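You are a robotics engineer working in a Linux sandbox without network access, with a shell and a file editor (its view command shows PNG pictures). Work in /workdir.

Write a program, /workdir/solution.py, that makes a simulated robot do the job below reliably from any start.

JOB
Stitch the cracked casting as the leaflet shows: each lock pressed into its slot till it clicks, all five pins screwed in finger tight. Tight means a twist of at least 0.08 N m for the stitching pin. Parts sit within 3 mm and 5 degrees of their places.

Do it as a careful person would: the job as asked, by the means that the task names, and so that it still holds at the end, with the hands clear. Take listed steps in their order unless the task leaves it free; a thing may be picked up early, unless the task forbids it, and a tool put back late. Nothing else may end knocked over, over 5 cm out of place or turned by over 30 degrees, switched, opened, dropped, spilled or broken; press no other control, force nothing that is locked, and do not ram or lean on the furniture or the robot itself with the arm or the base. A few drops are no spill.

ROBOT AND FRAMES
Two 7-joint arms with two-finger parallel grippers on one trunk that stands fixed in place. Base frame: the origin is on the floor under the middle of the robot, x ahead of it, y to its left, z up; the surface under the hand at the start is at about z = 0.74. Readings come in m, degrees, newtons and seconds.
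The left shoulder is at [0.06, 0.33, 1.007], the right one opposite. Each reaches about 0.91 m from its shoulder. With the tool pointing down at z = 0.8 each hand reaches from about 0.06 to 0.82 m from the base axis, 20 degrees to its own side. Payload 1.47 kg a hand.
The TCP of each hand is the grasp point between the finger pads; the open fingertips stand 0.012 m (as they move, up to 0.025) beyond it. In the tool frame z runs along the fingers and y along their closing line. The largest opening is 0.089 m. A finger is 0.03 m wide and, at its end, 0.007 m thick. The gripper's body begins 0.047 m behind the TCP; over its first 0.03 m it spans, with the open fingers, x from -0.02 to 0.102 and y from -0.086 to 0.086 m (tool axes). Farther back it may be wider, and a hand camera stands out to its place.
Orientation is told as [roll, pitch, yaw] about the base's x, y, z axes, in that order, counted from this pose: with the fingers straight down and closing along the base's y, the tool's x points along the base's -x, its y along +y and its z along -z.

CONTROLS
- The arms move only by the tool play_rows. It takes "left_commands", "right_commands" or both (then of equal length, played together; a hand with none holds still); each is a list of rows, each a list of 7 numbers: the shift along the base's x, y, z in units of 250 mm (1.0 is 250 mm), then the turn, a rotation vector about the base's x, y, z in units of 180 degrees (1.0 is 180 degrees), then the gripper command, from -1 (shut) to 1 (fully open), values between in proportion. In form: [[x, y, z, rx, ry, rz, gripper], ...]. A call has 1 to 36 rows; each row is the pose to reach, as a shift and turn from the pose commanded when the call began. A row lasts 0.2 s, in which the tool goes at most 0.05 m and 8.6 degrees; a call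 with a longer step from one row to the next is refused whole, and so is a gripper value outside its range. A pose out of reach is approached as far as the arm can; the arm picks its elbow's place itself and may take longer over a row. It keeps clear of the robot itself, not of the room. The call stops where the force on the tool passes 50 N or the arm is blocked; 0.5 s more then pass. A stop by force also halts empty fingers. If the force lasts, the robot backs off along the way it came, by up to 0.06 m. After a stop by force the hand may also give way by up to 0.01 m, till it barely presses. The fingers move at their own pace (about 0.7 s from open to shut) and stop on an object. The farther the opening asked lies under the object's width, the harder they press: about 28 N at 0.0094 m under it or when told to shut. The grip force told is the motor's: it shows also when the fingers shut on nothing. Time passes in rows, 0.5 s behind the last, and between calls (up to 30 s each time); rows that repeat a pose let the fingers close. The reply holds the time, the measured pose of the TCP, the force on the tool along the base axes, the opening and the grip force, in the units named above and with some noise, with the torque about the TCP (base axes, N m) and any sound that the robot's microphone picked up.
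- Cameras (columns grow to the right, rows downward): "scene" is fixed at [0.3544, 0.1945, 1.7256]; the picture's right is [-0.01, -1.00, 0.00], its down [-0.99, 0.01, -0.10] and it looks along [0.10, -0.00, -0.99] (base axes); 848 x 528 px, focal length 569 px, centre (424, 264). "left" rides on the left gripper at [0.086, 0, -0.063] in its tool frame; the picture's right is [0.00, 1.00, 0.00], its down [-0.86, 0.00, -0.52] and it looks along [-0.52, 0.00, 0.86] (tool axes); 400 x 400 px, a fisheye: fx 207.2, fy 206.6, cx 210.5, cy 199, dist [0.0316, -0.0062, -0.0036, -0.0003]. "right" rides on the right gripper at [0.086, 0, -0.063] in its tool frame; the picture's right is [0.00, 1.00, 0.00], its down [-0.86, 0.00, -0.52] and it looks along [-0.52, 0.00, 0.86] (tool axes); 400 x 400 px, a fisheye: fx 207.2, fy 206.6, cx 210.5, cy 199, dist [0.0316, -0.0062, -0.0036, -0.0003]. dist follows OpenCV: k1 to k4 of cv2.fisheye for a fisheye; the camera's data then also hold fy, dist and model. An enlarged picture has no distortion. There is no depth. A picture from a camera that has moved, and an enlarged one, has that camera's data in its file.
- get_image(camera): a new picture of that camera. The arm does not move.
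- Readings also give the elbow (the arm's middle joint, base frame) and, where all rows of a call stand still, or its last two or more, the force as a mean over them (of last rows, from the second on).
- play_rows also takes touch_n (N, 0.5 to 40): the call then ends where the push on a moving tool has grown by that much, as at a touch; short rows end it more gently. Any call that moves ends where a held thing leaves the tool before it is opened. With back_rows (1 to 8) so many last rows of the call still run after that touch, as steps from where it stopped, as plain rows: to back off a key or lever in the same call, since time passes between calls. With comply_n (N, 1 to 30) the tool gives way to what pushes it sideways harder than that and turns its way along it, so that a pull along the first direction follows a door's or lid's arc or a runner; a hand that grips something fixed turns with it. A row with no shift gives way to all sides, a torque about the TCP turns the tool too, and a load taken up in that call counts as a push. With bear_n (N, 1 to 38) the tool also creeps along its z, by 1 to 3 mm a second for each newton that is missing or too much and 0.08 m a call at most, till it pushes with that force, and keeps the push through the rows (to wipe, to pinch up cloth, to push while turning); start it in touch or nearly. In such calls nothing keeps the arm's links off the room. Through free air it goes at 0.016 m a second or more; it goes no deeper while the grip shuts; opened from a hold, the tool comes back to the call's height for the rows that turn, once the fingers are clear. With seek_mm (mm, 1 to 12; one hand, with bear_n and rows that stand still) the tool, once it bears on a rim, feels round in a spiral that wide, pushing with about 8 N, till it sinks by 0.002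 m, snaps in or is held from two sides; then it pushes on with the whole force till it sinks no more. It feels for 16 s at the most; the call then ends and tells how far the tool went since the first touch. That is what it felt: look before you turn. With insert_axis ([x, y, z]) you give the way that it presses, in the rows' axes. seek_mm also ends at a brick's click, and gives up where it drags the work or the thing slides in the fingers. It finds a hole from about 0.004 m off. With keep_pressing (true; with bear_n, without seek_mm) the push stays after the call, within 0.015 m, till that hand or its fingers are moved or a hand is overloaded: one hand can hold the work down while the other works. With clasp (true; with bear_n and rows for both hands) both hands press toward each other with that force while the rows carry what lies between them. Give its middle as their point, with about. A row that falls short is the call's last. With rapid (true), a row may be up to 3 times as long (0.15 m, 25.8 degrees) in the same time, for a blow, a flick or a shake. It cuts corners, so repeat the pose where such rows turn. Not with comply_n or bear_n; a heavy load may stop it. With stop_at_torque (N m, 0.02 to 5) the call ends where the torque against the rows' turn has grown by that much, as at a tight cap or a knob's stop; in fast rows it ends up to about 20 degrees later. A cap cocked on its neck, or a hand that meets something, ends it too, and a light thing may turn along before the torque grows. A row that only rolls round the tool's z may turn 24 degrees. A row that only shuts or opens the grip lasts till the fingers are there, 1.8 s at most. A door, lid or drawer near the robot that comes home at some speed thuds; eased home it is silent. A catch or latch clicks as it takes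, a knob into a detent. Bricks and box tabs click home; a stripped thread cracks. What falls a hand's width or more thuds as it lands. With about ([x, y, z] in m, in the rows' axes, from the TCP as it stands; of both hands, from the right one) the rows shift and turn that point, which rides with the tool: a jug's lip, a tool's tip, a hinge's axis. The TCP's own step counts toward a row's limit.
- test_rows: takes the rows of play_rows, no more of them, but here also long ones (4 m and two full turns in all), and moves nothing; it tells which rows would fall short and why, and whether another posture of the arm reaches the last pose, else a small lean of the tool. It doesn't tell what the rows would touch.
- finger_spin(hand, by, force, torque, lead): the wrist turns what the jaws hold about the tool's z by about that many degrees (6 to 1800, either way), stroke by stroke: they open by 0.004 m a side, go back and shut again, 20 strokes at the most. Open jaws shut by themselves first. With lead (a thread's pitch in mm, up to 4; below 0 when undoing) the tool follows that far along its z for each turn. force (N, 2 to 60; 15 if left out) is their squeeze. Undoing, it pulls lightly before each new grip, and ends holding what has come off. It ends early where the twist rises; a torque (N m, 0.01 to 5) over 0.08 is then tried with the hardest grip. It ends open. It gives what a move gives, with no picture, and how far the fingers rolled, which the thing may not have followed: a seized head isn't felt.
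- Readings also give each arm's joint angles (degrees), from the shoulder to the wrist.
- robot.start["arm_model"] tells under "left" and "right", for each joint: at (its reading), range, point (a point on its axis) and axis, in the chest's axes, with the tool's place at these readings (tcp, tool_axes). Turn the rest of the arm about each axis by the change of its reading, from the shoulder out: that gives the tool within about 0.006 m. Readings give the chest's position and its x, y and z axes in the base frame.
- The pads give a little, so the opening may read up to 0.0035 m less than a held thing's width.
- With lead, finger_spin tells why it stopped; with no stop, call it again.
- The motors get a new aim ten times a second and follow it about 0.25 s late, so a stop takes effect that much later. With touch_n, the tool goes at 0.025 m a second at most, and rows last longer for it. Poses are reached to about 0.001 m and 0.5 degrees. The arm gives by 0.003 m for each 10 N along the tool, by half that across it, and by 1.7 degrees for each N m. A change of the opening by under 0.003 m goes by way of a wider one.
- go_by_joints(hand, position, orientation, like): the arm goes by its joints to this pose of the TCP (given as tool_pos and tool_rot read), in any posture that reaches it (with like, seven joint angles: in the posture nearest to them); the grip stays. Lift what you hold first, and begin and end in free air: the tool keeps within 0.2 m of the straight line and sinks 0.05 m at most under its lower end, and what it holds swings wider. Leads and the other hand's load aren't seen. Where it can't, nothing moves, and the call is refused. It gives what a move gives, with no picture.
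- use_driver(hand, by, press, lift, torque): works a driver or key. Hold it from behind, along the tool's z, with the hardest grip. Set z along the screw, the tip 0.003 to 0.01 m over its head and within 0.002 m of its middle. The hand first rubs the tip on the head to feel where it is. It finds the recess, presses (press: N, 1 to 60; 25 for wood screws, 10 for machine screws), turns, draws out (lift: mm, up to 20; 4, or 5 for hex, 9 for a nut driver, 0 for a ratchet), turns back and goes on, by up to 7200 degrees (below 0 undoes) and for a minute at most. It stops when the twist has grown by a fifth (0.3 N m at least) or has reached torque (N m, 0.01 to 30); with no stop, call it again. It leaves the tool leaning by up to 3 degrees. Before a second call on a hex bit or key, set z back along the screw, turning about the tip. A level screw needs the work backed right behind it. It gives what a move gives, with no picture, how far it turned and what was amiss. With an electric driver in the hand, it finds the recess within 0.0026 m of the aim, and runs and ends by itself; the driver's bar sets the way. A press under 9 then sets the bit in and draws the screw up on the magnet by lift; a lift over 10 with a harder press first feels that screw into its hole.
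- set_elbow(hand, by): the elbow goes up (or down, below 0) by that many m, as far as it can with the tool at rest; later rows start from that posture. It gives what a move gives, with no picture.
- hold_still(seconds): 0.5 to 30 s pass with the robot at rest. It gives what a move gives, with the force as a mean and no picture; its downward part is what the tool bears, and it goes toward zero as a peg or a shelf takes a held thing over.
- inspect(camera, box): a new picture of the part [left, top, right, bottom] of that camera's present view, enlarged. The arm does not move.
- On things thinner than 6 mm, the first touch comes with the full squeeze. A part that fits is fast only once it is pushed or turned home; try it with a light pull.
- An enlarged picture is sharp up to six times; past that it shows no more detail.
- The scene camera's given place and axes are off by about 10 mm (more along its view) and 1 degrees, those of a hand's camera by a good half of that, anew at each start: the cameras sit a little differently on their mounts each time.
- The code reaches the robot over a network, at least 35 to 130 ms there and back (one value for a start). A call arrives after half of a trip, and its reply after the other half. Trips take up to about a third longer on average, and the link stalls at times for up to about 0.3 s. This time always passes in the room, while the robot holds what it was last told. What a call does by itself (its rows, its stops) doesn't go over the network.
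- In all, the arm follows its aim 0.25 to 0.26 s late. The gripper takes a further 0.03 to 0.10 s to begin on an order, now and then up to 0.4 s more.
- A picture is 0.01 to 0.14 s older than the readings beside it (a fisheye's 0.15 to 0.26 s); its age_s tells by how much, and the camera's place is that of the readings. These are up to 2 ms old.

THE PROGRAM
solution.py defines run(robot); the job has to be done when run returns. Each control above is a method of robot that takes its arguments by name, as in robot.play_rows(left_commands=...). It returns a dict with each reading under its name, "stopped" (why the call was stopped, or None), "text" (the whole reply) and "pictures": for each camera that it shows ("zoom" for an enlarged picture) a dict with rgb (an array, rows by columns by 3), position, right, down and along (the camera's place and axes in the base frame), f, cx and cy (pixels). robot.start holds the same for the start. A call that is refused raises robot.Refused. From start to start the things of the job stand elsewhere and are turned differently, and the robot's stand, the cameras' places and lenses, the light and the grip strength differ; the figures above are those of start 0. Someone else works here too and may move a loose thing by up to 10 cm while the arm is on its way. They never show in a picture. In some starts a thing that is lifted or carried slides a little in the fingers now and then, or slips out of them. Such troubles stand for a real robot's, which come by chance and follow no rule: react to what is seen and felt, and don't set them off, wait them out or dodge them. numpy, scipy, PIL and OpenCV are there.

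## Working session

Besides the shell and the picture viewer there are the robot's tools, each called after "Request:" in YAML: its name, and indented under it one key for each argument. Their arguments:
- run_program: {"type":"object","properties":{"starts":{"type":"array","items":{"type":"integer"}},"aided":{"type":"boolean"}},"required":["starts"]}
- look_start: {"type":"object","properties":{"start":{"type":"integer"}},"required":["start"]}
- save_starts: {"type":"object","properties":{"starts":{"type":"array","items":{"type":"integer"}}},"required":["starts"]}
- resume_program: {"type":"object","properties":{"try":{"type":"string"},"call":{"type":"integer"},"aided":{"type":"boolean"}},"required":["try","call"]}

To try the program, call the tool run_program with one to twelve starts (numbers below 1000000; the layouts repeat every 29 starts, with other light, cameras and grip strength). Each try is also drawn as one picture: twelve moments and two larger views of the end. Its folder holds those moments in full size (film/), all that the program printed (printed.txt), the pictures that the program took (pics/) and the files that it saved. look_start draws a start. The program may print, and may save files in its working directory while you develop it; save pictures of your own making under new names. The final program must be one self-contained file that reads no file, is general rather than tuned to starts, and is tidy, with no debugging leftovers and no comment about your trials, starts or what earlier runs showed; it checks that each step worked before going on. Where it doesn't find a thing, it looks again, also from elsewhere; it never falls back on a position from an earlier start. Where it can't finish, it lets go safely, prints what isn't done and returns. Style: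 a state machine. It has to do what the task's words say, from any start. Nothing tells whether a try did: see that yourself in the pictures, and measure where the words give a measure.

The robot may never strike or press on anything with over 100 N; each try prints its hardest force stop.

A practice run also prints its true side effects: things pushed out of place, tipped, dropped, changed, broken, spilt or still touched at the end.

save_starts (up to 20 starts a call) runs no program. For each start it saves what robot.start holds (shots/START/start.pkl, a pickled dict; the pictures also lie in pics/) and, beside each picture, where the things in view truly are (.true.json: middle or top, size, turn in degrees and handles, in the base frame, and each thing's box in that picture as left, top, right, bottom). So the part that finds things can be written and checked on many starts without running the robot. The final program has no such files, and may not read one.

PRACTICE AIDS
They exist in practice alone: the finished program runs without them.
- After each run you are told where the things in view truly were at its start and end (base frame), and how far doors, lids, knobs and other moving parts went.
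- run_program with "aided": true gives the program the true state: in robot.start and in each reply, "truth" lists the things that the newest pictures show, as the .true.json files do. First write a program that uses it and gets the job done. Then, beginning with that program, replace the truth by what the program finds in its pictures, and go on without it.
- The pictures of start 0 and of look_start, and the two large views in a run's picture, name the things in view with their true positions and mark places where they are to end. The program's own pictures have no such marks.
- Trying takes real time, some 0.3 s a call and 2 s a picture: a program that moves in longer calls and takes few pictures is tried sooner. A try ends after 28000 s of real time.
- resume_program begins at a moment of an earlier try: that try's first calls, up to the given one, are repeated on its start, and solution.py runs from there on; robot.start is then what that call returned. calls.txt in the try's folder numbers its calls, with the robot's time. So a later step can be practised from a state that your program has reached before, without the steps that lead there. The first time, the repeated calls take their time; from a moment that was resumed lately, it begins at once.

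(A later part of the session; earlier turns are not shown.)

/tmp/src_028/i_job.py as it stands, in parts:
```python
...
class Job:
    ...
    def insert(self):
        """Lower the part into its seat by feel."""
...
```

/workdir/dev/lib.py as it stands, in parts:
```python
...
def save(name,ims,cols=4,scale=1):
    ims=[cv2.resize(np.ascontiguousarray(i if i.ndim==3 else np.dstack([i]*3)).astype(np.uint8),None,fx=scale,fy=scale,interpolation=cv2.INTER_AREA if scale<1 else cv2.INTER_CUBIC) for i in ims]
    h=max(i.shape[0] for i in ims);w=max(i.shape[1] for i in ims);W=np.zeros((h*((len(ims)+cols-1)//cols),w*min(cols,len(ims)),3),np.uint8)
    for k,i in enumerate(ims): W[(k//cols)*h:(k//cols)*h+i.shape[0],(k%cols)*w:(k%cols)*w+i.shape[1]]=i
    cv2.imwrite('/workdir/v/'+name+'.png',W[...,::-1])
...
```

Request:
run_program:
  starts: [134,135,136,137,138,139,140,141,142,143,144,145]

```text
start 134: the program ran to its end; ended at 957 s after 601 calls; force stops 0; side effects: none; picture: runs/028_start134/film.png
truly, at the start (base frame, m): medium stitching lock middle [0.606, 0.363, 0.748], turned 8.0 degrees; long stitching lock middle [0.494, 0.35, 0.748], turned -90.0 degrees; long stitching lock middle [0.449, 0.466, 0.748], turned -120.0 degrees; medium stitching lock middle [0.551, 0.435, 0.748], turned -20.0 degrees; short stitching lock middle [0.627, 0.495, 0.748], turned 100.0 degrees; short stitching lock middle [0.675, 0.288, 0.748], turned -1.0 degrees; stitching pin middle [0.388, 0.109, 0.759], turned -107.0 degrees; stitching pin middle [0.39, 0.143, 0.759], turned 134.0 degrees; stitching pin middle [0.713, 0.09, 0.759], turned 137.0 degrees; stitching pin middle [0.426, 0.021, 0.759], turned -122.0 degrees; stitching pin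 middle [0.605, 0.007, 0.759], turned -102.0 degrees; pin rack middle [0.592, -0.065, 0.749], turned -90.0 degrees; cracked casting middle [0.582, 0.17, 0.753], turned -90.0 degrees; brass wire wheel middle [0.532, -0.247, 0.747], turned -39.0 degrees; brass wire wheel middle [0.427, -0.247, 0.747], turned -56.0 degrees; leaflet middle [0.836, 0.17, 0.873], turned -90.0 degrees
truly, at the end (base frame, m): medium stitching lock middle [0.593, 0.149, 0.765], turned -90.0 degrees; long stitching lock middle [0.578, 0.233, 0.765], turned -90.0 degrees; long stitching lock middle [0.58, 0.191, 0.765], turned 90.0 degrees; medium stitching lock middle [0.571, 0.275, 0.765], turned -90.0 degrees; short stitching lock middle [0.588, 0.107, 0.765], turned 91.0 degrees; short stitching lock middle [0.586, 0.065, 0.765], turned -90.0 degrees; stitching pin middle [0.578, 0.212, 0.771], turned 8.0 degrees; stitching pin middle [0.587, 0.17, 0.771], turned -173.0 degrees; stitching pin middle [0.592, 0.128, 0.771], turned -108.0 degrees; stitching pin middle [0.575, 0.254, 0.771], turned -51.0 degrees; stitching pin middle [0.586, 0.086, 0.771], turned -48.0 degrees; steel wire wheel middle [0.427, -0.435, 0.747], turned -73.0 degrees; brush head gearbox middle [0.5, -0.585, 0.81], turned -90.0 degrees; red nylon wheel middle [0.427, -0.341, 0.747], turned -22.0 degrees; red nylon wheel middle [0.532, -0.435, 0.747], turned -5.0 degrees; spacer collar middle [0.397, -0.72, 0.747], turned -90.0 degrees
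CARRY: the medium lock has slipped out
PICK: the fingers shut to 0 mm, not on the short lock
CARRY: the short lock has slipped out
All six locks are pressed in and all five pins are tight.

start 135: the program ran to its end; ended at 825 s after 502 calls; force stops 0; side effects: none; picture: runs/028_start135/film.png
truly, at the start (base frame, m): medium stitching lock middle [0.477, 0.432, 0.748], turned 87.0 degrees; long stitching lock middle [0.552, 0.553, 0.748], turned -127.0 degrees; long stitching lock middle [0.416, 0.329, 0.748], turned -157.0 degrees; medium stitching lock middle [0.755, 0.566, 0.748], turned -169.0 degrees; short stitching lock middle [0.589, 0.425, 0.748], turned 14.0 degrees; short stitching lock middle [0.536, 0.426, 0.748], turned -19.0 degrees; stitching pin middle [0.658, 0.267, 0.759], turned -10.0 degrees; stitching pin middle [0.718, -0.059, 0.759], turned 20.0 degrees; stitching pin middle [0.391, 0.1, 0.759], turned 88.0 degrees; stitching pin middle [0.656, 0.095, 0.759], turned 66.0 degrees; stitching pin middle [0.539, -0.081, 0.759], turned -39.0 degrees; pin rack middle [0.542, -0.015, 0.749], turned -90.0 degrees; brass wire wheel middle [0.482, -0.197, 0.747], turned -39.0 degrees; brass wire wheel middle [0.377, -0.197, 0.747], turned -56.0 degrees; cracked casting middle [0.532, 0.22, 0.753], turned -90.0 degrees; steel wire wheel middle [0.482, -0.291, 0.747], turned -90.0 degrees
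truly, at the end (base frame, m): medium stitching lock middle [0.521, 0.325, 0.765], turned 89.0 degrees; long stitching lock middle [0.529, 0.241, 0.765], turned 89.0 degrees; long stitching lock middle [0.527, 0.283, 0.765], turned 89.0 degrees; medium stitching lock middle [0.542, 0.199, 0.765], turned 90.0 degrees; short stitching lock middle [0.537, 0.157, 0.765], turned -90.0 degrees; short stitching lock middle [0.535, 0.115, 0.765], turned -90.0 degrees; stitching pin middle [0.527, 0.262, 0.771], turned -10.0 degrees; stitching pin middle [0.535, 0.136, 0.771], turned 30.0 degrees; stitching pin middle [0.525, 0.304, 0.771], turned 150.0 degrees; stitching pin middle [0.536, 0.22, 0.771], turned 68.0 degrees; stitching pin middle [0.541, 0.178, 0.771], turned -11.0 degrees; brush head gearbox middle [0.45, -0.535, 0.81], turned -90.0 degrees; steel wire wheel middle [0.377, -0.385, 0.747], turned -73.0 degrees; spacer collar middle [0.347, -0.67, 0.747], turned -90.0 degrees; spacer collar middle [0.412, -0.67, 0.747], turned -21.0 degrees; red nylon wheel middle [0.482, -0.385, 0.747], turned -5.0 degrees
All six locks are pressed in and all five pins are tight.

start 136: the program ran to its end; ended at 904 s after 541 calls; force stops 0; side effects: none; picture: runs/028_start136/film.png
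truly, at the start (base frame, m): medium stitching lock middle [0.467, 0.192, 0.748], turned 118.0 degrees; long stitching lock middle [0.465, 0.402, 0.748], turned -4.0 degrees; long stitching lock middle [0.599, 0.38, 0.748], turned -157.0 degrees; medium stitching lock middle [0.694, 0.27, 0.748], turned 178.0 degrees; short stitching lock middle [0.584, 0.292, 0.748], turned -97.0 degrees; short stitching lock middle [0.763, 0.404, 0.748], turned 80.0 degrees; stitching pin middle [0.482, -0.155, 0.759], turned -180.0 degrees; stitching pin middle [0.793, -0.178, 0.759], turned -11.0 degrees; stitching pin middle [0.56, -0.063, 0.759], turned -21.0 degrees; stitching pin middle [0.448, -0.008, 0.759], turned -54.0 degrees; stitching pin middle [0.7, 0.216, 0.759], turned 91.0 degrees; pin rack middle [0.605, -0.109, 0.749], turned -90.0 degrees; brass wire wheel middle [0.532, -0.297, 0.747], turned -39.0 degrees; brass wire wheel middle [0.427, -0.297, 0.747], turned -56.0 degrees; cracked casting middle [0.582, 0.12, 0.753], turned -90.0 degrees; steel wire wheel middle [0.532, -0.391, 0.747], turned -90.0 degrees
truly, at the end (base frame, m): medium stitching lock middle [0.593, 0.099, 0.765], turned 90.0 degrees; long stitching lock middle [0.578, 0.183, 0.765], turned -90.0 degrees; long stitching lock middle [0.58, 0.141, 0.765], turned 90.0 degrees; medium stitching lock middle [0.571, 0.225, 0.765], turned 90.0 degrees; short stitching lock middle [0.586, 0.015, 0.765], turned -90.0 degrees; short stitching lock middle [0.588, 0.057, 0.765], turned 90.0 degrees; stitching pin middle [0.587, 0.12, 0.771], turned -151.0 degrees; stitching pin middle [0.586, 0.036, 0.771], turned 9.0 degrees; stitching pin middle [0.592, 0.078, 0.771], turned 8.0 degrees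; stitching pin middle [0.575, 0.204, 0.771], turned 8.0 degrees; stitching pin middle [0.578, 0.162, 0.771], turned -172.0 degrees; steel wire wheel middle [0.427, -0.485, 0.747], turned -73.0 degrees; red nylon wheel middle [0.427, -0.391, 0.747], turned -22.0 degrees; brush head gearbox middle [0.5, -0.635, 0.81], turned -90.0 degrees; red nylon wheel middle [0.532, -0.485, 0.747], turned -5.0 degrees; wooden caddy middle [0.367, 0.725, 0.762], turned -90.0 degrees
EXAMINE: the pin is not where it was
All six locks are pressed in and all five pins are tight.

start 137: the program ran to its end; ended at 986 s after 606 calls; force stops 0; side effects: none; picture: runs/028_start137/film.png
truly, at the start (base frame, m): medium stitching lock middle [0.582, 0.315, 0.748], turned -23.0 degrees; long stitching lock middle [0.637, 0.379, 0.748], turned -7.0 degrees; long stitching lock middle [0.683, 0.282, 0.748], turned 75.0 degrees; medium stitching lock middle [0.66, 0.461, 0.748], turned -21.0 degrees; short stitching lock middle [0.5, 0.095, 0.748], turned 78.0 degrees; short stitching lock middle [0.707, 0.445, 0.748], turned -55.0 degrees; stitching pin middle [0.737, 0.16, 0.759], turned 34.0 degrees; stitching pin middle [0.519, 0.04, 0.759], turned -180.0 degrees; stitching pin middle [0.441, 0.038, 0.759], turned -150.0 degrees; stitching pin middle [0.767, -0.177, 0.759], turned -157.0 degrees; stitching pin middle [0.73, -0.047, 0.759], turned 131.0 degrees; wooden caddy middle [0.417, 0.725, 0.762], turned -90.0 degrees; brass wire wheel middle [0.477, -0.297, 0.747], turned -56.0 degrees; pin rack middle [0.642, -0.115, 0.749], turned -90.0 degrees; brass wire wheel middle [0.582, -0.297, 0.747], turned -39.0 degrees; cracked casting middle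 [0.632, 0.12, 0.753], turned -90.0 degrees
truly, at the end (base frame, m): medium stitching lock middle [0.621, 0.225, 0.765], turned -89.0 degrees; long stitching lock middle [0.63, 0.141, 0.765], turned 90.0 degrees; long stitching lock middle [0.628, 0.183, 0.765], turned 90.0 degrees; medium stitching lock middle [0.643, 0.099, 0.765], turned -90.0 degrees; short stitching lock middle [0.636, 0.015, 0.765], turned 90.0 degrees; short stitching lock middle [0.638, 0.057, 0.765], turned -90.0 degrees; stitching pin middle [0.628, 0.162, 0.771], turned 130.0 degrees; stitching pin middle [0.625, 0.204, 0.771], turned -152.0 degrees; stitching pin middle [0.637, 0.12, 0.771], turned -47.0 degrees; stitching pin middle [0.636, 0.036, 0.771], turned -151.0 degrees; stitching pin middle [0.642, 0.078, 0.771], turned 129.0 degrees; steel wire wheel middle [0.477, -0.485, 0.747], turned -73.0 degrees; red nylon wheel middle [0.477, -0.391, 0.747], turned -22.0 degrees; wooden caddy middle [0.417, 0.725, 0.762], turned -90.0 degrees; brush head gearbox middle [0.55, -0.635, 0.81], turned -90.0 degrees; brass wire wheel middle [0.477, -0.297, 0.747], turned -56.0 degrees
PICK: the fingers shut to 0 mm, not on the long lock
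All six locks are pressed in and all five pins are tight.

start 138: the program ran to its end; ended at 781 s after 489 calls; force stops 0; side effects: none; picture: runs/028_start138/film.png
truly, at the start (base frame, m): medium stitching lock middle [0.39, 0.078, 0.748], turned -89.0 degrees; long stitching lock middle [0.503, 0.303, 0.748], turned 75.0 degrees; long stitching lock middle [0.392, 0.382, 0.748], turned 82.0 degrees; medium stitching lock middle [0.352, 0.197, 0.748], turned 66.0 degrees; short stitching lock middle [0.6, 0.273, 0.748], turned -94.0 degrees; short stitching lock middle [0.721, 0.384, 0.748], turned -104.0 degrees; stitching pin middle [0.398, -0.134, 0.759], turned -140.0 degrees; stitching pin middle [0.632, 0.013, 0.759], turned -88.0 degrees; stitching pin middle [0.394, -0.182, 0.759], turned -68.0 degrees; stitching pin middle [0.65, 0.104, 0.759], turned -143.0 degrees; stitching pin middle [0.424, 0.023, 0.759], turned -84.0 degrees; pin rack middle [0.542, -0.115, 0.749], turned -90.0 degrees; brass wire wheel middle [0.482, -0.297, 0.747], turned -39.0 degrees; brass wire wheel middle [0.377, -0.297, 0.747], turned -56.0 degrees; cracked casting middle [0.532, 0.12, 0.753], turned -90.0 degrees; steel wire wheel middle [0.482, -0.391, 0.747], turned -90.0 degrees
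truly, at the end (base frame, m): medium stitching lock middle [0.543, 0.099, 0.765], turned -90.0 degrees; long stitching lock middle [0.528, 0.183, 0.765], turned 90.0 degrees; long stitching lock middle [0.53, 0.141, 0.765], turned 90.0 degrees; medium stitching lock middle [0.521, 0.225, 0.765], turned 90.0 degrees; short stitching lock middle [0.538, 0.057, 0.765], turned -90.0 degrees; short stitching lock middle [0.536, 0.015, 0.765], turned -90.0 degrees; stitching pin middle [0.542, 0.078, 0.771], turned -70.0 degrees; stitching pin middle [0.525, 0.204, 0.771], turned -48.0 degrees; stitching pin middle [0.536, 0.036, 0.771], turned 52.0 degrees; stitching pin middle [0.528, 0.162, 0.771], turned -50.0 degrees; stitching pin middle [0.537, 0.12, 0.771], turned 9.0 degrees; steel wire wheel middle [0.377, -0.485, 0.747], turned -73.0 degrees; red nylon wheel middle [0.377, -0.391, 0.747], turned -22.0 degrees; red nylon wheel middle [0.482, -0.485, 0.747], turned -5.0 degrees; brush head gearbox middle [0.45, -0.635, 0.81], turned -90.0 degrees; steel wire wheel middle [0.482, -0.391, 0.747], turned -90.0 degrees
All six locks are pressed in and all five pins are tight.

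start 139: the program ran to its end; ended at 996 s after 610 calls; force stops 0; side effects: none; picture: runs/028_start139/film.png
truly, at the start (base frame, m): medium stitching lock middle [0.422, 0.409, 0.748], turned 82.0 degrees; long stitching lock middle [0.522, 0.528, 0.748], turned 143.0 degrees; long stitching lock middle [0.394, 0.551, 0.748], turned -138.0 degrees; medium stitching lock middle [0.567, 0.418, 0.748], turned -147.0 degrees; short stitching lock middle [0.629, 0.281, 0.748], turned -3.0 degrees; short stitching lock middle [0.421, 0.357, 0.748], turned 160.0 degrees; stitching pin middle [0.722, -0.06, 0.759], turned -93.0 degrees; stitching pin middle [0.369, 0.17, 0.759], turned -39.0 degrees; stitching pin middle [0.599, 0.066, 0.759], turned -88.0 degrees; stitching pin middle [0.422, 0.056, 0.759], turned -129.0 degrees; stitching pin middle [0.525, -0.09, 0.759], turned 54.0 degrees; pin rack middle [0.542, -0.015, 0.749], turned -90.0 degrees; brass wire wheel middle [0.482, -0.197, 0.747], turned -39.0 degrees; cracked casting middle [0.532, 0.22, 0.753], turned -90.0 degrees; brass wire wheel middle [0.377, -0.197, 0.747], turned -56.0 degrees; leaflet middle [0.756, 0.211, 0.873], turned -92.0 degrees
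truly, at the end (base frame, m): medium stitching lock middle [0.521, 0.325, 0.765], turned 90.0 degrees; long stitching lock middle [0.528, 0.283, 0.765], turned 90.0 degrees; long stitching lock middle [0.53, 0.241, 0.765], turned 90.0 degrees; medium stitching lock middle [0.543, 0.199, 0.765], turned 90.0 degrees; short stitching lock middle [0.538, 0.157, 0.765], turned -90.0 degrees; short stitching lock middle [0.536, 0.115, 0.765], turned 90.0 degrees; stitching pin middle [0.536, 0.136, 0.771], turned -71.0 degrees; stitching pin middle [0.528, 0.262, 0.771], turned 10.0 degrees; stitching pin middle [0.525, 0.304, 0.771], turned -28.0 degrees; stitching pin middle [0.537, 0.22, 0.771], turned -50.0 degrees; stitching pin middle [0.542, 0.178, 0.771], turned 129.0 degrees; brush head gearbox middle [0.45, -0.535, 0.81], turned -90.0 degrees; steel wire wheel middle [0.377, -0.385, 0.747], turned -73.0 degrees; spacer collar middle [0.347, -0.67, 0.747], turned -90.0 degrees; spacer collar middle [0.412, -0.67, 0.747], turned -21.0 degrees; red nylon wheel middle [0.482, -0.385, 0.747], turned -5.0 degrees
CARRY: the medium lock has slipped out
PICK: the medium lock has slipped out
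All six locks are pressed in and all five pins are tight.

start 140: the program ran to its end; ended at 773 s after 480 calls; force stops 0; side effects: none; picture: runs/028_start140/film.png
truly, at the start (base frame, m): medium stitching lock middle [0.662, 0.426, 0.748], turned 21.0 degrees; long stitching lock middle [0.677, 0.29, 0.748], turned 99.0 degrees; long stitching lock middle [0.438, 0.49, 0.748], turned -163.0 degrees; medium stitching lock middle [0.516, 0.451, 0.748], turned 48.0 degrees; short stitching lock middle [0.753, 0.418, 0.748], turned 172.0 degrees; short stitching lock middle [0.703, 0.077, 0.748], turned 69.0 degrees; stitching pin middle [0.486, 0.059, 0.759], turned -76.0 degrees; stitching pin middle [0.703, 0.173, 0.759], turned 4.0 degrees; stitching pin middle [0.472, -0.092, 0.759], turned -150.0 degrees; stitching pin middle [0.43, 0.12, 0.759], turned -12.0 degrees; stitching pin middle [0.425, -0.055, 0.759], turned -46.0 degrees; pin rack middle [0.592, -0.115, 0.749], turned -90.0 degrees; cracked casting middle [0.582, 0.12, 0.753], turned -90.0 degrees; brass wire wheel middle [0.427, -0.297, 0.747], turned -56.0 degrees; brass wire wheel middle [0.532, -0.297, 0.747], turned -39.0 degrees; red nylon wheel middle [0.427, -0.391, 0.747], turned -22.0 degrees
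truly, at the end (base frame, m): medium stitching lock middle [0.593, 0.099, 0.765], turned -90.0 degrees; long stitching lock middle [0.578, 0.183, 0.765], turned 90.0 degrees; long stitching lock middle [0.58, 0.141, 0.765], turned 90.0 degrees; medium stitching lock middle [0.571, 0.225, 0.765], turned -90.0 degrees; short stitching lock middle [0.586, 0.015, 0.765], turned 90.0 degrees; short stitching lock middle [0.588, 0.057, 0.765], turned 90.0 degrees; stitching pin middle [0.587, 0.12, 0.771], turned -48.0 degrees; stitching pin middle [0.586, 0.036, 0.771], turned -8.0 degrees; stitching pin middle [0.592, 0.078, 0.771], turned -111.0 degrees; stitching pin middle [0.578, 0.162, 0.771], turned 10.0 degrees; stitching pin middle [0.575, 0.204, 0.771], turned 27.0 degrees; steel wire wheel middle [0.427, -0.485, 0.747], turned -73.0 degrees; red nylon wheel middle [0.427, -0.391, 0.747], turned -22.0 degrees; brush head gearbox middle [0.5, -0.635, 0.81], turned -90.0 degrees; red nylon wheel middle [0.532, -0.485, 0.747], turned -5.0 degrees; wooden caddy middle [0.367, 0.725, 0.762], turned -90.0 degrees
All six locks are pressed in and all five pins are tight.

start 141: the program ran to its end; ended at 1045 s after 682 calls; force stops 0; side effects: none; picture: runs/028_start141/film.png
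truly, at the start (base frame, m): medium stitching lock middle [0.644, 0.372, 0.748], turned -146.0 degrees; long stitching lock middle [0.639, 0.517, 0.748], turned -42.0 degrees; long stitching lock middle [0.522, 0.348, 0.748], turned 39.0 degrees; medium stitching lock middle [0.443, 0.314, 0.748], turned -57.0 degrees; short stitching lock middle [0.709, 0.178, 0.748], turned 13.0 degrees; short stitching lock middle [0.438, 0.483, 0.748], turned -144.0 degrees; stitching pin middle [0.434, 0.131, 0.759], turned 95.0 degrees; stitching pin middle [0.427, 0.006, 0.759], turned -41.0 degrees; stitching pin middle [0.682, -0.161, 0.759], turned 14.0 degrees; stitching pin middle [0.592, 0.015, 0.759], turned 0.0 degrees; stitching pin middle [0.706, -0.026, 0.759], turned 39.0 degrees; brush head gearbox middle [0.5, -0.585, 0.81], turned -90.0 degrees; steel wire wheel middle [0.427, -0.435, 0.747], turned -73.0 degrees; red nylon wheel middle [0.532, -0.435, 0.747], turned -5.0 degrees; red nylon wheel middle [0.427, -0.341, 0.747], turned -22.0 degrees; spacer collar middle [0.397, -0.72, 0.747], turned -90.0 degrees
truly, at the end (base frame, m): medium stitching lock middle [0.571, 0.275, 0.765], turned -90.0 degrees; long stitching lock middle [0.578, 0.233, 0.765], turned -90.0 degrees; long stitching lock middle [0.58, 0.191, 0.765], turned -90.0 degrees; medium stitching lock middle [0.593, 0.149, 0.765], turned -90.0 degrees; short stitching lock middle [0.586, 0.065, 0.765], turned -90.0 degrees; short stitching lock middle [0.588, 0.107, 0.765], turned -90.0 degrees; stitching pin middle [0.575, 0.254, 0.771], turned 130.0 degrees; stitching pin middle [0.587, 0.17, 0.771], turned 70.0 degrees; stitching pin middle [0.586, 0.086, 0.771], turned 28.0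 degrees; stitching pin middle [0.592, 0.128, 0.771], turned 49.0 degrees; steel wire wheel middle [0.427, -0.435, 0.747], turned -73.0 degrees; brush head gearbox middle [0.5, -0.585, 0.81], turned -90.0 degrees; red nylon wheel middle [0.427, -0.341, 0.747], turned -22.0 degrees; red nylon wheel middle [0.532, -0.435, 0.747], turned -5.0 degrees; spacer collar middle [0.397, -0.72, 0.747], turned -90.0 degrees; steel wire wheel middle [0.532, -0.341, 0.747], turned -90.0 degrees
PICK: the long lock has slipped out
PICK: the fingers shut to 0 mm, not on the medium lock
PICK: the short lock has slipped out
All six locks are pressed in and all five pins are tight.

start 142: the program ran to its end; ended at 949 s after 611 calls; force stops 0; side effects: none; picture: runs/028_start142/film.png
truly, at the start (base frame, m): medium stitching lock middle [0.46, 0.257, 0.748], turned 123.0 degrees; long stitching lock middle [0.774, 0.383, 0.748], turned 62.0 degrees; long stitching lock middle [0.64, 0.39, 0.748], turned -78.0 degrees; medium stitching lock middle [0.733, 0.017, 0.748], turned -173.0 degrees; short stitching lock middle [0.595, 0.307, 0.748], turned 141.0 degrees; short stitching lock middle [0.515, 0.002, 0.748], turned 134.0 degrees; stitching pin middle [0.45, 0.019, 0.759], turned -170.0 degrees; stitching pin middle [0.778, -0.166, 0.759], turned 179.0 degrees; stitching pin middle [0.491, -0.244, 0.759], turned 139.0 degrees; stitching pin middle [0.751, -0.044, 0.759], turned -125.0 degrees; stitching pin middle [0.488, -0.052, 0.759], turned 38.0 degrees; steel wire wheel middle [0.477, -0.535, 0.747], turned -73.0 degrees; red nylon wheel middle [0.477, -0.441, 0.747], turned -22.0 degrees; red nylon wheel middle [0.582, -0.535, 0.747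], turned -5.0 degrees; brush head gearbox middle [0.55, -0.685, 0.81], turned -90.0 degrees; steel wire wheel middle [0.582, -0.441, 0.747], turned -90.0 degrees
truly, at the end (base frame, m): medium stitching lock middle [0.621, 0.175, 0.765], turned 90.0 degrees; long stitching lock middle [0.63, 0.091, 0.765], turned 90.0 degrees; long stitching lock middle [0.628, 0.133, 0.765], turned -90.0 degrees; medium stitching lock middle [0.643, 0.049, 0.765], turned 90.0 degrees; short stitching lock middle [0.636, -0.035, 0.765], turned 90.0 degrees; short stitching lock middle [0.638, 0.007, 0.765], turned 90.0 degrees; stitching pin middle [0.625, 0.154, 0.771], turned -112.0 degrees; stitching pin middle [0.636, -0.014, 0.771], turned -169.0 degrees; stitching pin middle [0.637, 0.07, 0.771], turned 170.0 degrees; stitching pin middle [0.642, 0.028, 0.771], turned -131.0 degrees; stitching pin middle [0.628, 0.112, 0.771], turned 133.0 degrees; steel wire wheel middle [0.477, -0.535, 0.747], turned -73.0 degrees; red nylon wheel middle [0.477, -0.441, 0.747], turned -22.0 degrees; wooden caddy middle [0.417, 0.675, 0.762], turned -90.0 degrees; brass wire wheel middle [0.477, -0.347, 0.747], turned -56.0 degrees; red nylon wheel middle [0.582, -0.535, 0.747], turned -5.0 degrees
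CARRY: the medium lock has slipped out
PICK: the short lock has slipped out
All six locks are pressed in and all five pins are tight.

start 143: the program ran to its end; ended at 936 s after 590 calls; force stops 0; side effects: none; picture: runs/028_start143/film.png
truly, at the start (base frame, m): medium stitching lock middle [0.372, 0.19, 0.748], turned -82.0 degrees; long stitching lock middle [0.612, 0.41, 0.748], turned -163.0 degrees; long stitching lock middle [0.638, 0.223, 0.748], turned -171.0 degrees; medium stitching lock middle [0.682, 0.388, 0.748], turned -97.0 degrees; short stitching lock middle [0.651, 0.143, 0.748], turned -179.0 degrees; short stitching lock middle [0.47, 0.347, 0.748], turned 172.0 degrees; stitching pin middle [0.373, -0.033, 0.759], turned 7.0 degrees; stitching pin middle [0.423, 0.13, 0.759], turned 69.0 degrees; stitching pin middle [0.516, -0.068, 0.758], turned 115.0 degrees; stitching pin middle [0.659, -0.114, 0.759], turned -32.0 degrees; stitching pin middle [0.659, -0.006, 0.759], turned -160.0 degrees; pin rack middle [0.503, -0.11, 0.749], turned -110.0 degrees; cracked casting middle [0.532, 0.12, 0.753], turned -90.0 degrees; brass wire wheel middle [0.377, -0.297, 0.747], turned -56.0 degrees; brass wire wheel middle [0.482, -0.297, 0.747], turned -39.0 degrees; red nylon wheel middle [0.377, -0.391, 0.747], turned -22.0 degrees
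truly, at the end (base frame, m): medium stitching lock middle [0.543, 0.099, 0.765], turned -90.0 degrees; long stitching lock middle [0.53, 0.141, 0.765], turned 90.0 degrees; long stitching lock middle [0.528, 0.183, 0.765], turned -90.0 degrees; medium stitching lock middle [0.521, 0.225, 0.765], turned -90.0 degrees; short stitching lock middle [0.538, 0.057, 0.765], turned -90.0 degrees; short stitching lock middle [0.536, 0.015, 0.765], turned 90.0 degrees; stitching pin middle [0.525, 0.204, 0.771], turned 71.0 degrees; stitching pin middle [0.528, 0.162, 0.771], turned 130.0 degrees; stitching pin middle [0.542, 0.078, 0.771], turned 129.0 degrees; stitching pin middle [0.536, 0.036, 0.771], turned -30.0 degrees; stitching pin middle [0.537, 0.12, 0.771], turned -49.0 degrees; steel wire wheel middle [0.377, -0.485, 0.747], turned -73.0 degrees; red nylon wheel middle [0.377, -0.391, 0.747], turned -22.0 degrees; red nylon wheel middle [0.482, -0.485, 0.747], turned -5.0 degrees; brush head gearbox middle [0.45, -0.635, 0.81], turned -90.0 degrees; steel wire wheel middle [0.482, -0.391, 0.747], turned -90.0 degrees
PICK: the long lock has slipped out
All six locks are pressed in and all five pins are tight.

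start 144: the program ran to its end; ended at 817 s after 514 calls; force stops 0; side effects: none; picture: runs/028_start144/film.png
truly, at the start (base frame, m): medium stitching lock middle [0.452, 0.391, 0.748], turned -173.0 degrees; long stitching lock middle [0.719, 0.327, 0.748], turned 56.0 degrees; long stitching lock middle [0.623, 0.266, 0.748], turned -121.0 degrees; medium stitching lock middle [0.537, 0.243, 0.748], turned 148.0 degrees; short stitching lock middle [0.582, 0.386, 0.748], turned 78.0 degrees; short stitching lock middle [0.498, 0.025, 0.748], turned -165.0 degrees; stitching pin middle [0.717, -0.244, 0.759], turned -142.0 degrees; stitching pin middle [0.742, 0.06, 0.759], turned 13.0 degrees; stitching pin middle [0.439, -0.136, 0.759], turned -5.0 degrees; stitching pin middle [0.505, 0.071, 0.759], turned -11.0 degrees; stitching pin middle [0.506, -0.071, 0.759], turned -113.0 degrees; pin rack middle [0.642, -0.165, 0.749], turned -90.0 degrees; brass wire wheel middle [0.477, -0.347, 0.747], turned -56.0 degrees; cracked casting middle [0.632, 0.07, 0.753], turned -90.0 degrees; brass wire wheel middle [0.582, -0.347, 0.747], turned -39.0 degrees; red nylon wheel middle [0.477, -0.441, 0.747], turned -22.0 degrees
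truly, at the end (base frame, m): medium stitching lock middle [0.621, 0.175, 0.765], turned 90.0 degrees; long stitching lock middle [0.63, 0.091, 0.765], turned 90.0 degrees; long stitching lock middle [0.628, 0.133, 0.765], turned -90.0 degrees; medium stitching lock middle [0.643, 0.049, 0.765], turned 90.0 degrees; short stitching lock middle [0.638, 0.007, 0.765], turned 90.0 degrees; short stitching lock middle [0.636, -0.035, 0.765], turned -90.0 degrees; stitching pin middle [0.636, -0.014, 0.771], turned -110.0 degrees; stitching pin middle [0.642, 0.028, 0.771], turned 9.0 degrees; stitching pin middle [0.637, 0.07, 0.771], turned 70.0 degrees; stitching pin middle [0.628, 0.112, 0.771], turned 69.0 degrees; stitching pin middle [0.625, 0.154, 0.771], turned -52.0 degrees; steel wire wheel middle [0.477, -0.535, 0.747], turned -73.0 degrees; red nylon wheel middle [0.477, -0.441, 0.747], turned -22.0 degrees; wooden caddy middle [0.417, 0.675, 0.762], turned -90.0 degrees; brass wire wheel middle [0.477, -0.347, 0.747], turned -56.0 degrees; red nylon wheel middle [0.582, -0.535, 0.747], turned -5.0 degrees
All six locks are pressed in and all five pins are tight.

start 145: the program ran to its end; ended at 855 s after 530 calls; force stops 0; side effects: none; picture: runs/028_start145/film.png
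truly, at the start (base frame, m): medium stitching lock middle [0.514, 0.322, 0.748], turned -88.0 degrees; long stitching lock middle [0.621, 0.454, 0.748], turned 42.0 degrees; long stitching lock middle [0.416, 0.403, 0.748], turned 177.0 degrees; medium stitching lock middle [0.442, 0.308, 0.748], turned 174.0 degrees; short stitching lock middle [0.461, 0.22, 0.748], turned 82.0 degrees; short stitching lock middle [0.513, 0.424, 0.748], turned -175.0 degrees; stitching pin middle [0.626, -0.007, 0.759], turned -161.0 degrees; stitching pin middle [0.44, -0.104, 0.759], turned 104.0 degrees; stitching pin middle [0.481, 0.036, 0.759], turned -62.0 degrees; stitching pin middle [0.677, 0.169, 0.759], turned 10.0 degrees; stitching pin middle [0.411, 0.111, 0.759], turned 9.0 degrees; pin rack middle [0.592, -0.065, 0.749], turned -90.0 degrees; cracked casting middle [0.582, 0.17, 0.753], turned -90.0 degrees; brass wire wheel middle [0.427, -0.247, 0.747], turned -56.0 degrees; brass wire wheel middle [0.532, -0.247, 0.747], turned -39.0 degrees; red nylon wheel middle [0.427, -0.341, 0.747], turned -22.0 degrees
truly, at the end (base frame, m): medium stitching lock middle [0.571, 0.275, 0.765], turned -91.0 degrees; long stitching lock middle [0.58, 0.191, 0.765], turned -90.0 degrees; long stitching lock middle [0.578, 0.233, 0.765], turned 90.0 degrees; medium stitching lock middle [0.593, 0.149, 0.765], turned 89.0 degrees; short stitching lock middle [0.588, 0.107, 0.765], turned 90.0 degrees; short stitching lock middle [0.586, 0.065, 0.765], turned 89.0 degrees; stitching pin middle [0.575, 0.254, 0.771], turned -134.0 degrees; stitching pin middle [0.586, 0.086, 0.771], turned -174.0 degrees; stitching pin middle [0.587, 0.17, 0.771], turned -51.0 degrees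; stitching pin middle [0.578, 0.212, 0.771], turned 26.0 degrees; stitching pin middle [0.592, 0.128, 0.771], turned 114.0 degrees; steel wire wheel middle [0.427, -0.435, 0.747], turned -73.0 degrees; brush head gearbox middle [0.5, -0.585, 0.81], turned -90.0 degrees; red nylon wheel middle [0.427, -0.341, 0.747], turned -22.0 degrees; red nylon wheel middle [0.532, -0.435, 0.747], turned -5.0 degrees; spacer collar middle [0.397, -0.72, 0.747], turned -90.0 degrees
REGRIP: pin 3 does not show in its seat
REGRIP: pin 3 does not show in its seat
All six locks are pressed in and all five pins are tight.
```

View /workdir/runs/028_start141/film.png

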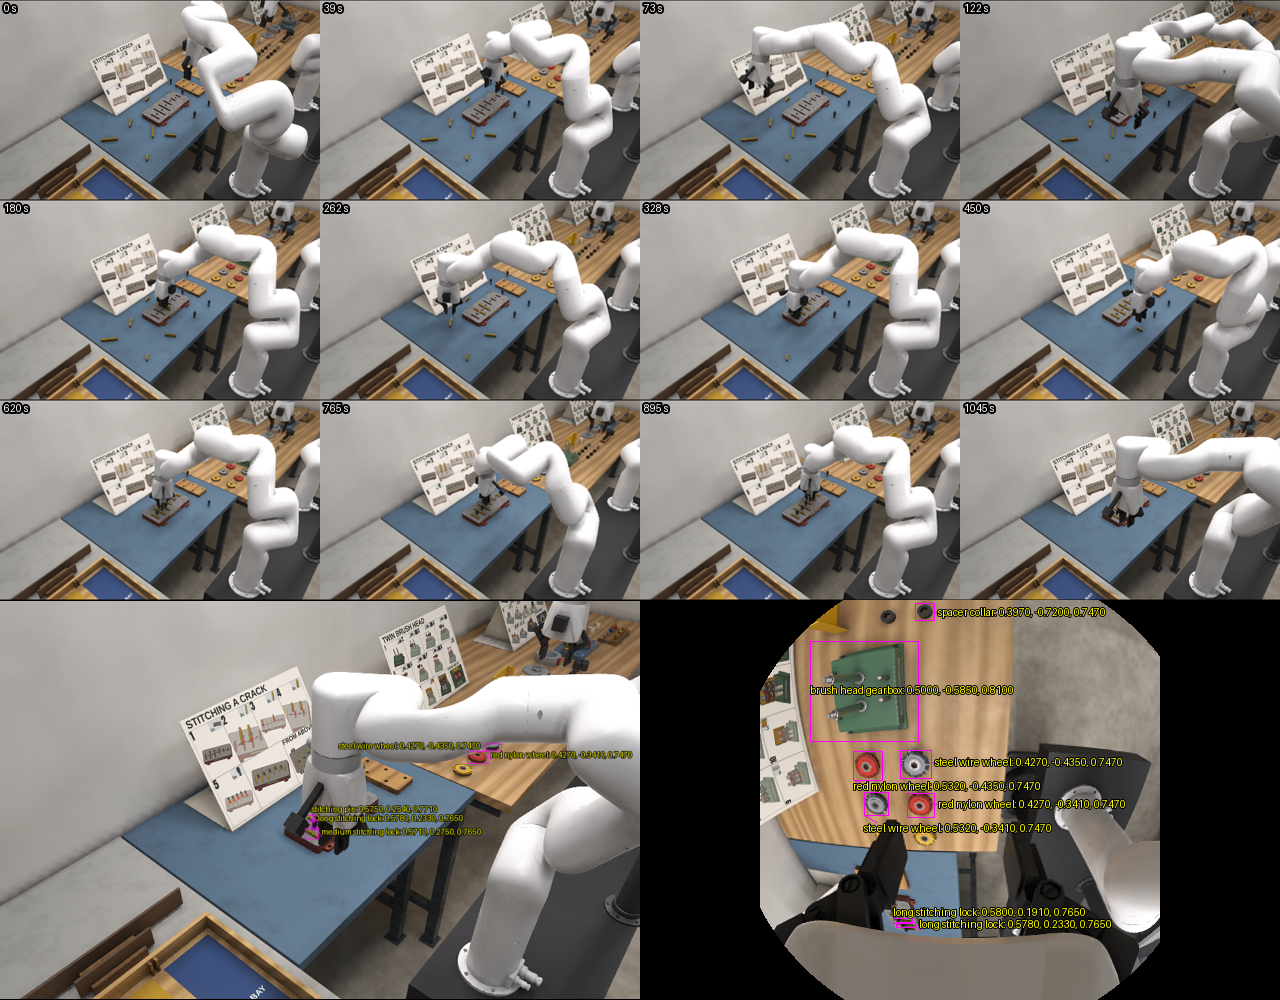

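```bash
cd /workdir; cp solution.py /tmp/solution_028.py; ls runs/028_start141 runs/028_start141/film; ls runs/028_start141/pics | grep png | tail -30 | tr '\n' ' '; cat runs/028_start141/printed.txt; grep -n "finger_spin" runs/028_start141/calls.txt
```

```text
runs/028_start141:
calls.txt
film
film.png
pics
printed.txt
solution.py

runs/028_start141/film:
00_0s.png
01_39s.png
02_73s.png
03_122s.png
04_180s.png
05_262s.png
06_328s.png
07_450s.png
08_620s.png
09_765s.png
10_895s.png
11_1045s.png
362_zoom.png 367_zoom.png 375_zoom.png 379_zoom.png 388_left.png 389_zoom.png 393_zoom.png 402_left.png 403_zoom.png 407_zoom.png 408_zoom.png 416_zoom.png 429_zoom.png 434_zoom.png 443_zoom.png 486_zoom.png 490_zoom.png 501_zoom.png 543_zoom.png 548_zoom.png 558_zoom.png 601_zoom.png 606_zoom.png 615_zoom.png 625_zoom.png 667_zoom.png 671_zoom.png 680_zoom.png 694_zoom.png 735_zoom.png PICK: the long lock has slipped out
PICK: the fingers shut to 0 mm, not on the medium lock
PICK: the short lock has slipped out
All six locks are pressed in and all five pins are tight.
437:437 574.1 s finger_spin
492:492 681.4 s finger_spin
546:546 803.9 s finger_spin
610:610 918.8 s finger_spin
675:675 1036.7 s finger_spin
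```

```bash
cd /workdir; cat > /tmp/a.py <<'E'
import sys; sys.path.insert(0,'dev')
from lib import *
ims=[]
for n in (543,558,601,615,625,667,694,735):
    im=cv2.resize(cv2.imread('runs/028_start141/pics/%d_zoom.png'%n)[...,::-1],(400,400)); cv2.putText(im,str(n),(3,14),0,0.5,(255,255,0),1); ims.append(im)
save('s141',ims,4)
E
python3 /tmp/a.py; ls runs/028_start145/pics | grep png | tail -22 | tr '\n' ' '; grep -n "finger_spin" runs/028_start145/calls.txt
```

```text
295_zoom.png 305_zoom.png 348_zoom.png 353_zoom.png 362_zoom.png 378_zoom.png 383_zoom.png 387_left.png 388_zoom.png 389_zoom.png 390_zoom.png 395_zoom.png 401_zoom.png 413_zoom.png 427_zoom.png 471_zoom.png 476_zoom.png 484_zoom.png 524_zoom.png 530_zoom.png 540_zoom.png 581_zoom.png 248:248 370.7 s finger_spin
301:301 473.7 s finger_spin
418:418 640.5 s finger_spin
470:470 742.1 s finger_spin
524:524 847.4 s finger_spin
```

View /workdir/v/s141.png

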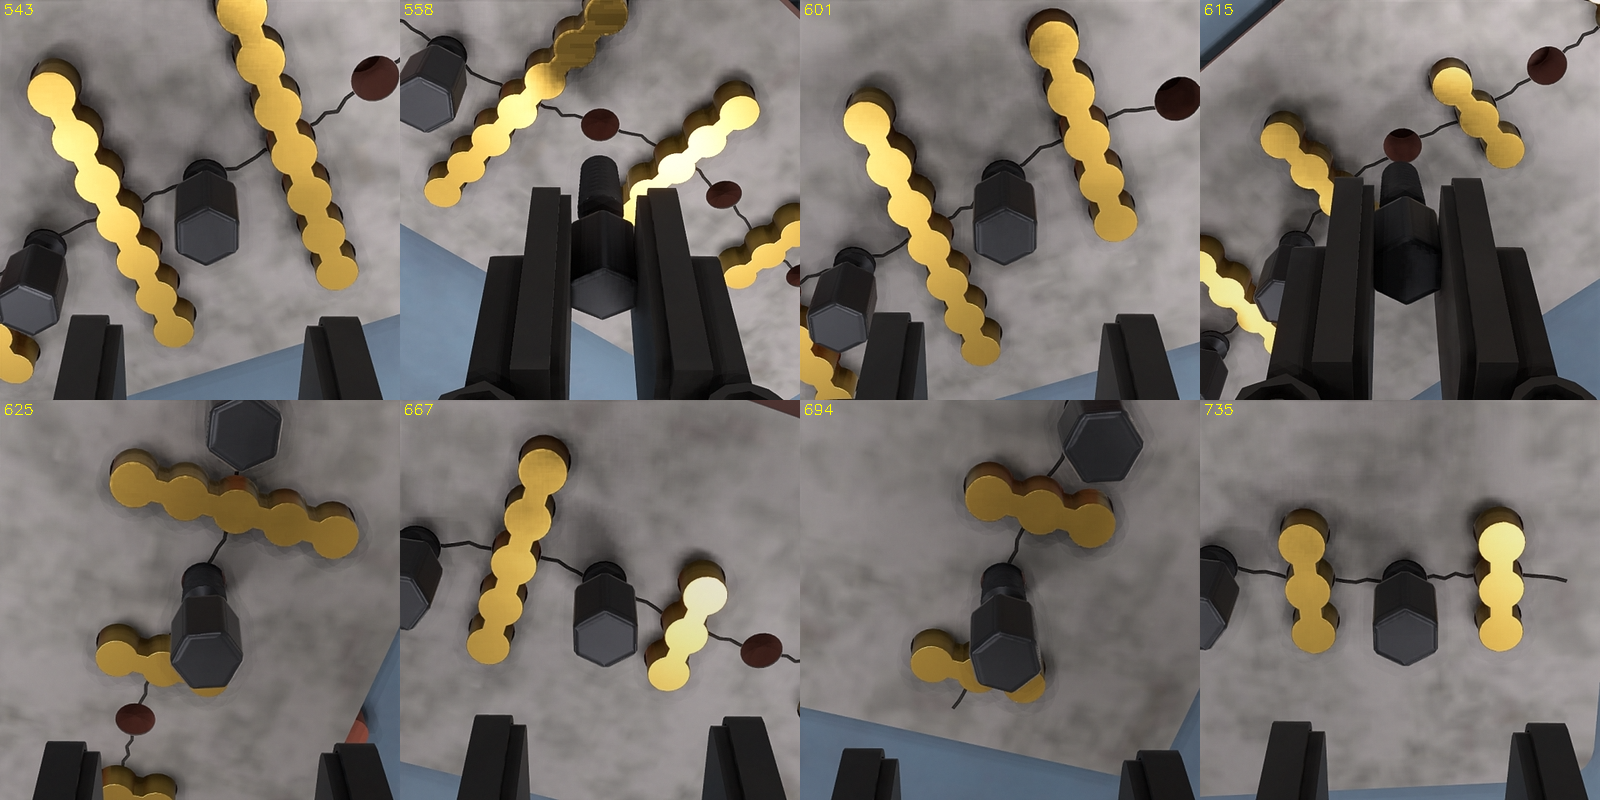

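```bash
cd /workdir; cat > /tmp/a.py <<'E'
import sys; sys.path.insert(0,'dev')
from lib import *
ims=[]
for n in (353,362,378,383,387,388,389,390,395,401,413,427):
    im=cv2.resize(cv2.imread(glob.glob('runs/028_start145/pics/%d_*.png'%n)[0])[...,::-1],(400,400)); cv2.putText(im,str(n),(3,14),0,0.5,(255,255,0),1); ims.append(im)
save('s145',ims,4)
E
python3 /tmp/a.py; sed -n '305,345p' runs/028_start145/calls.txt | cut -c1-160
```

```text
305 477.9 s hold_still
306 478.1 s inspect
307 479.0 s test_rows
308 480.5 s play_rows
309 481.6 s hold_still
310 482.6 s hold_still
311 482.7 s inspect
312 486.4 s play_rows
313 487.6 s play_rows
314 488.9 s play_rows
315 489.0 s test_rows
316 491.4 s play_rows
317 492.4 s hold_still
318 493.5 s hold_still
319 493.6 s inspect
320 495.0 s play_rows
321 495.8 s play_rows
322 496.5 s play_rows
323 497.3 s play_rows
324 498.1 s play_rows
325 498.9 s play_rows
326 499.6 s play_rows
327 500.4 s play_rows
328 503.4 s play_rows
329 504.1 s play_rows
330 505.1 s play_rows
331 506.3 s play_rows
332 506.4 s test_rows
333 508.9 s play_rows
334 510.0 s hold_still
335 510.1 s inspect
336 510.3 s test_rows
337 512.3 s play_rows
338 513.3 s hold_still
339 513.4 s inspect
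340 513.6 s test_rows
341 515.4 s play_rows
342 516.5 s hold_still
343 516.6 s get_image
344 516.6 s inspect
345 516.9 s inspect
```

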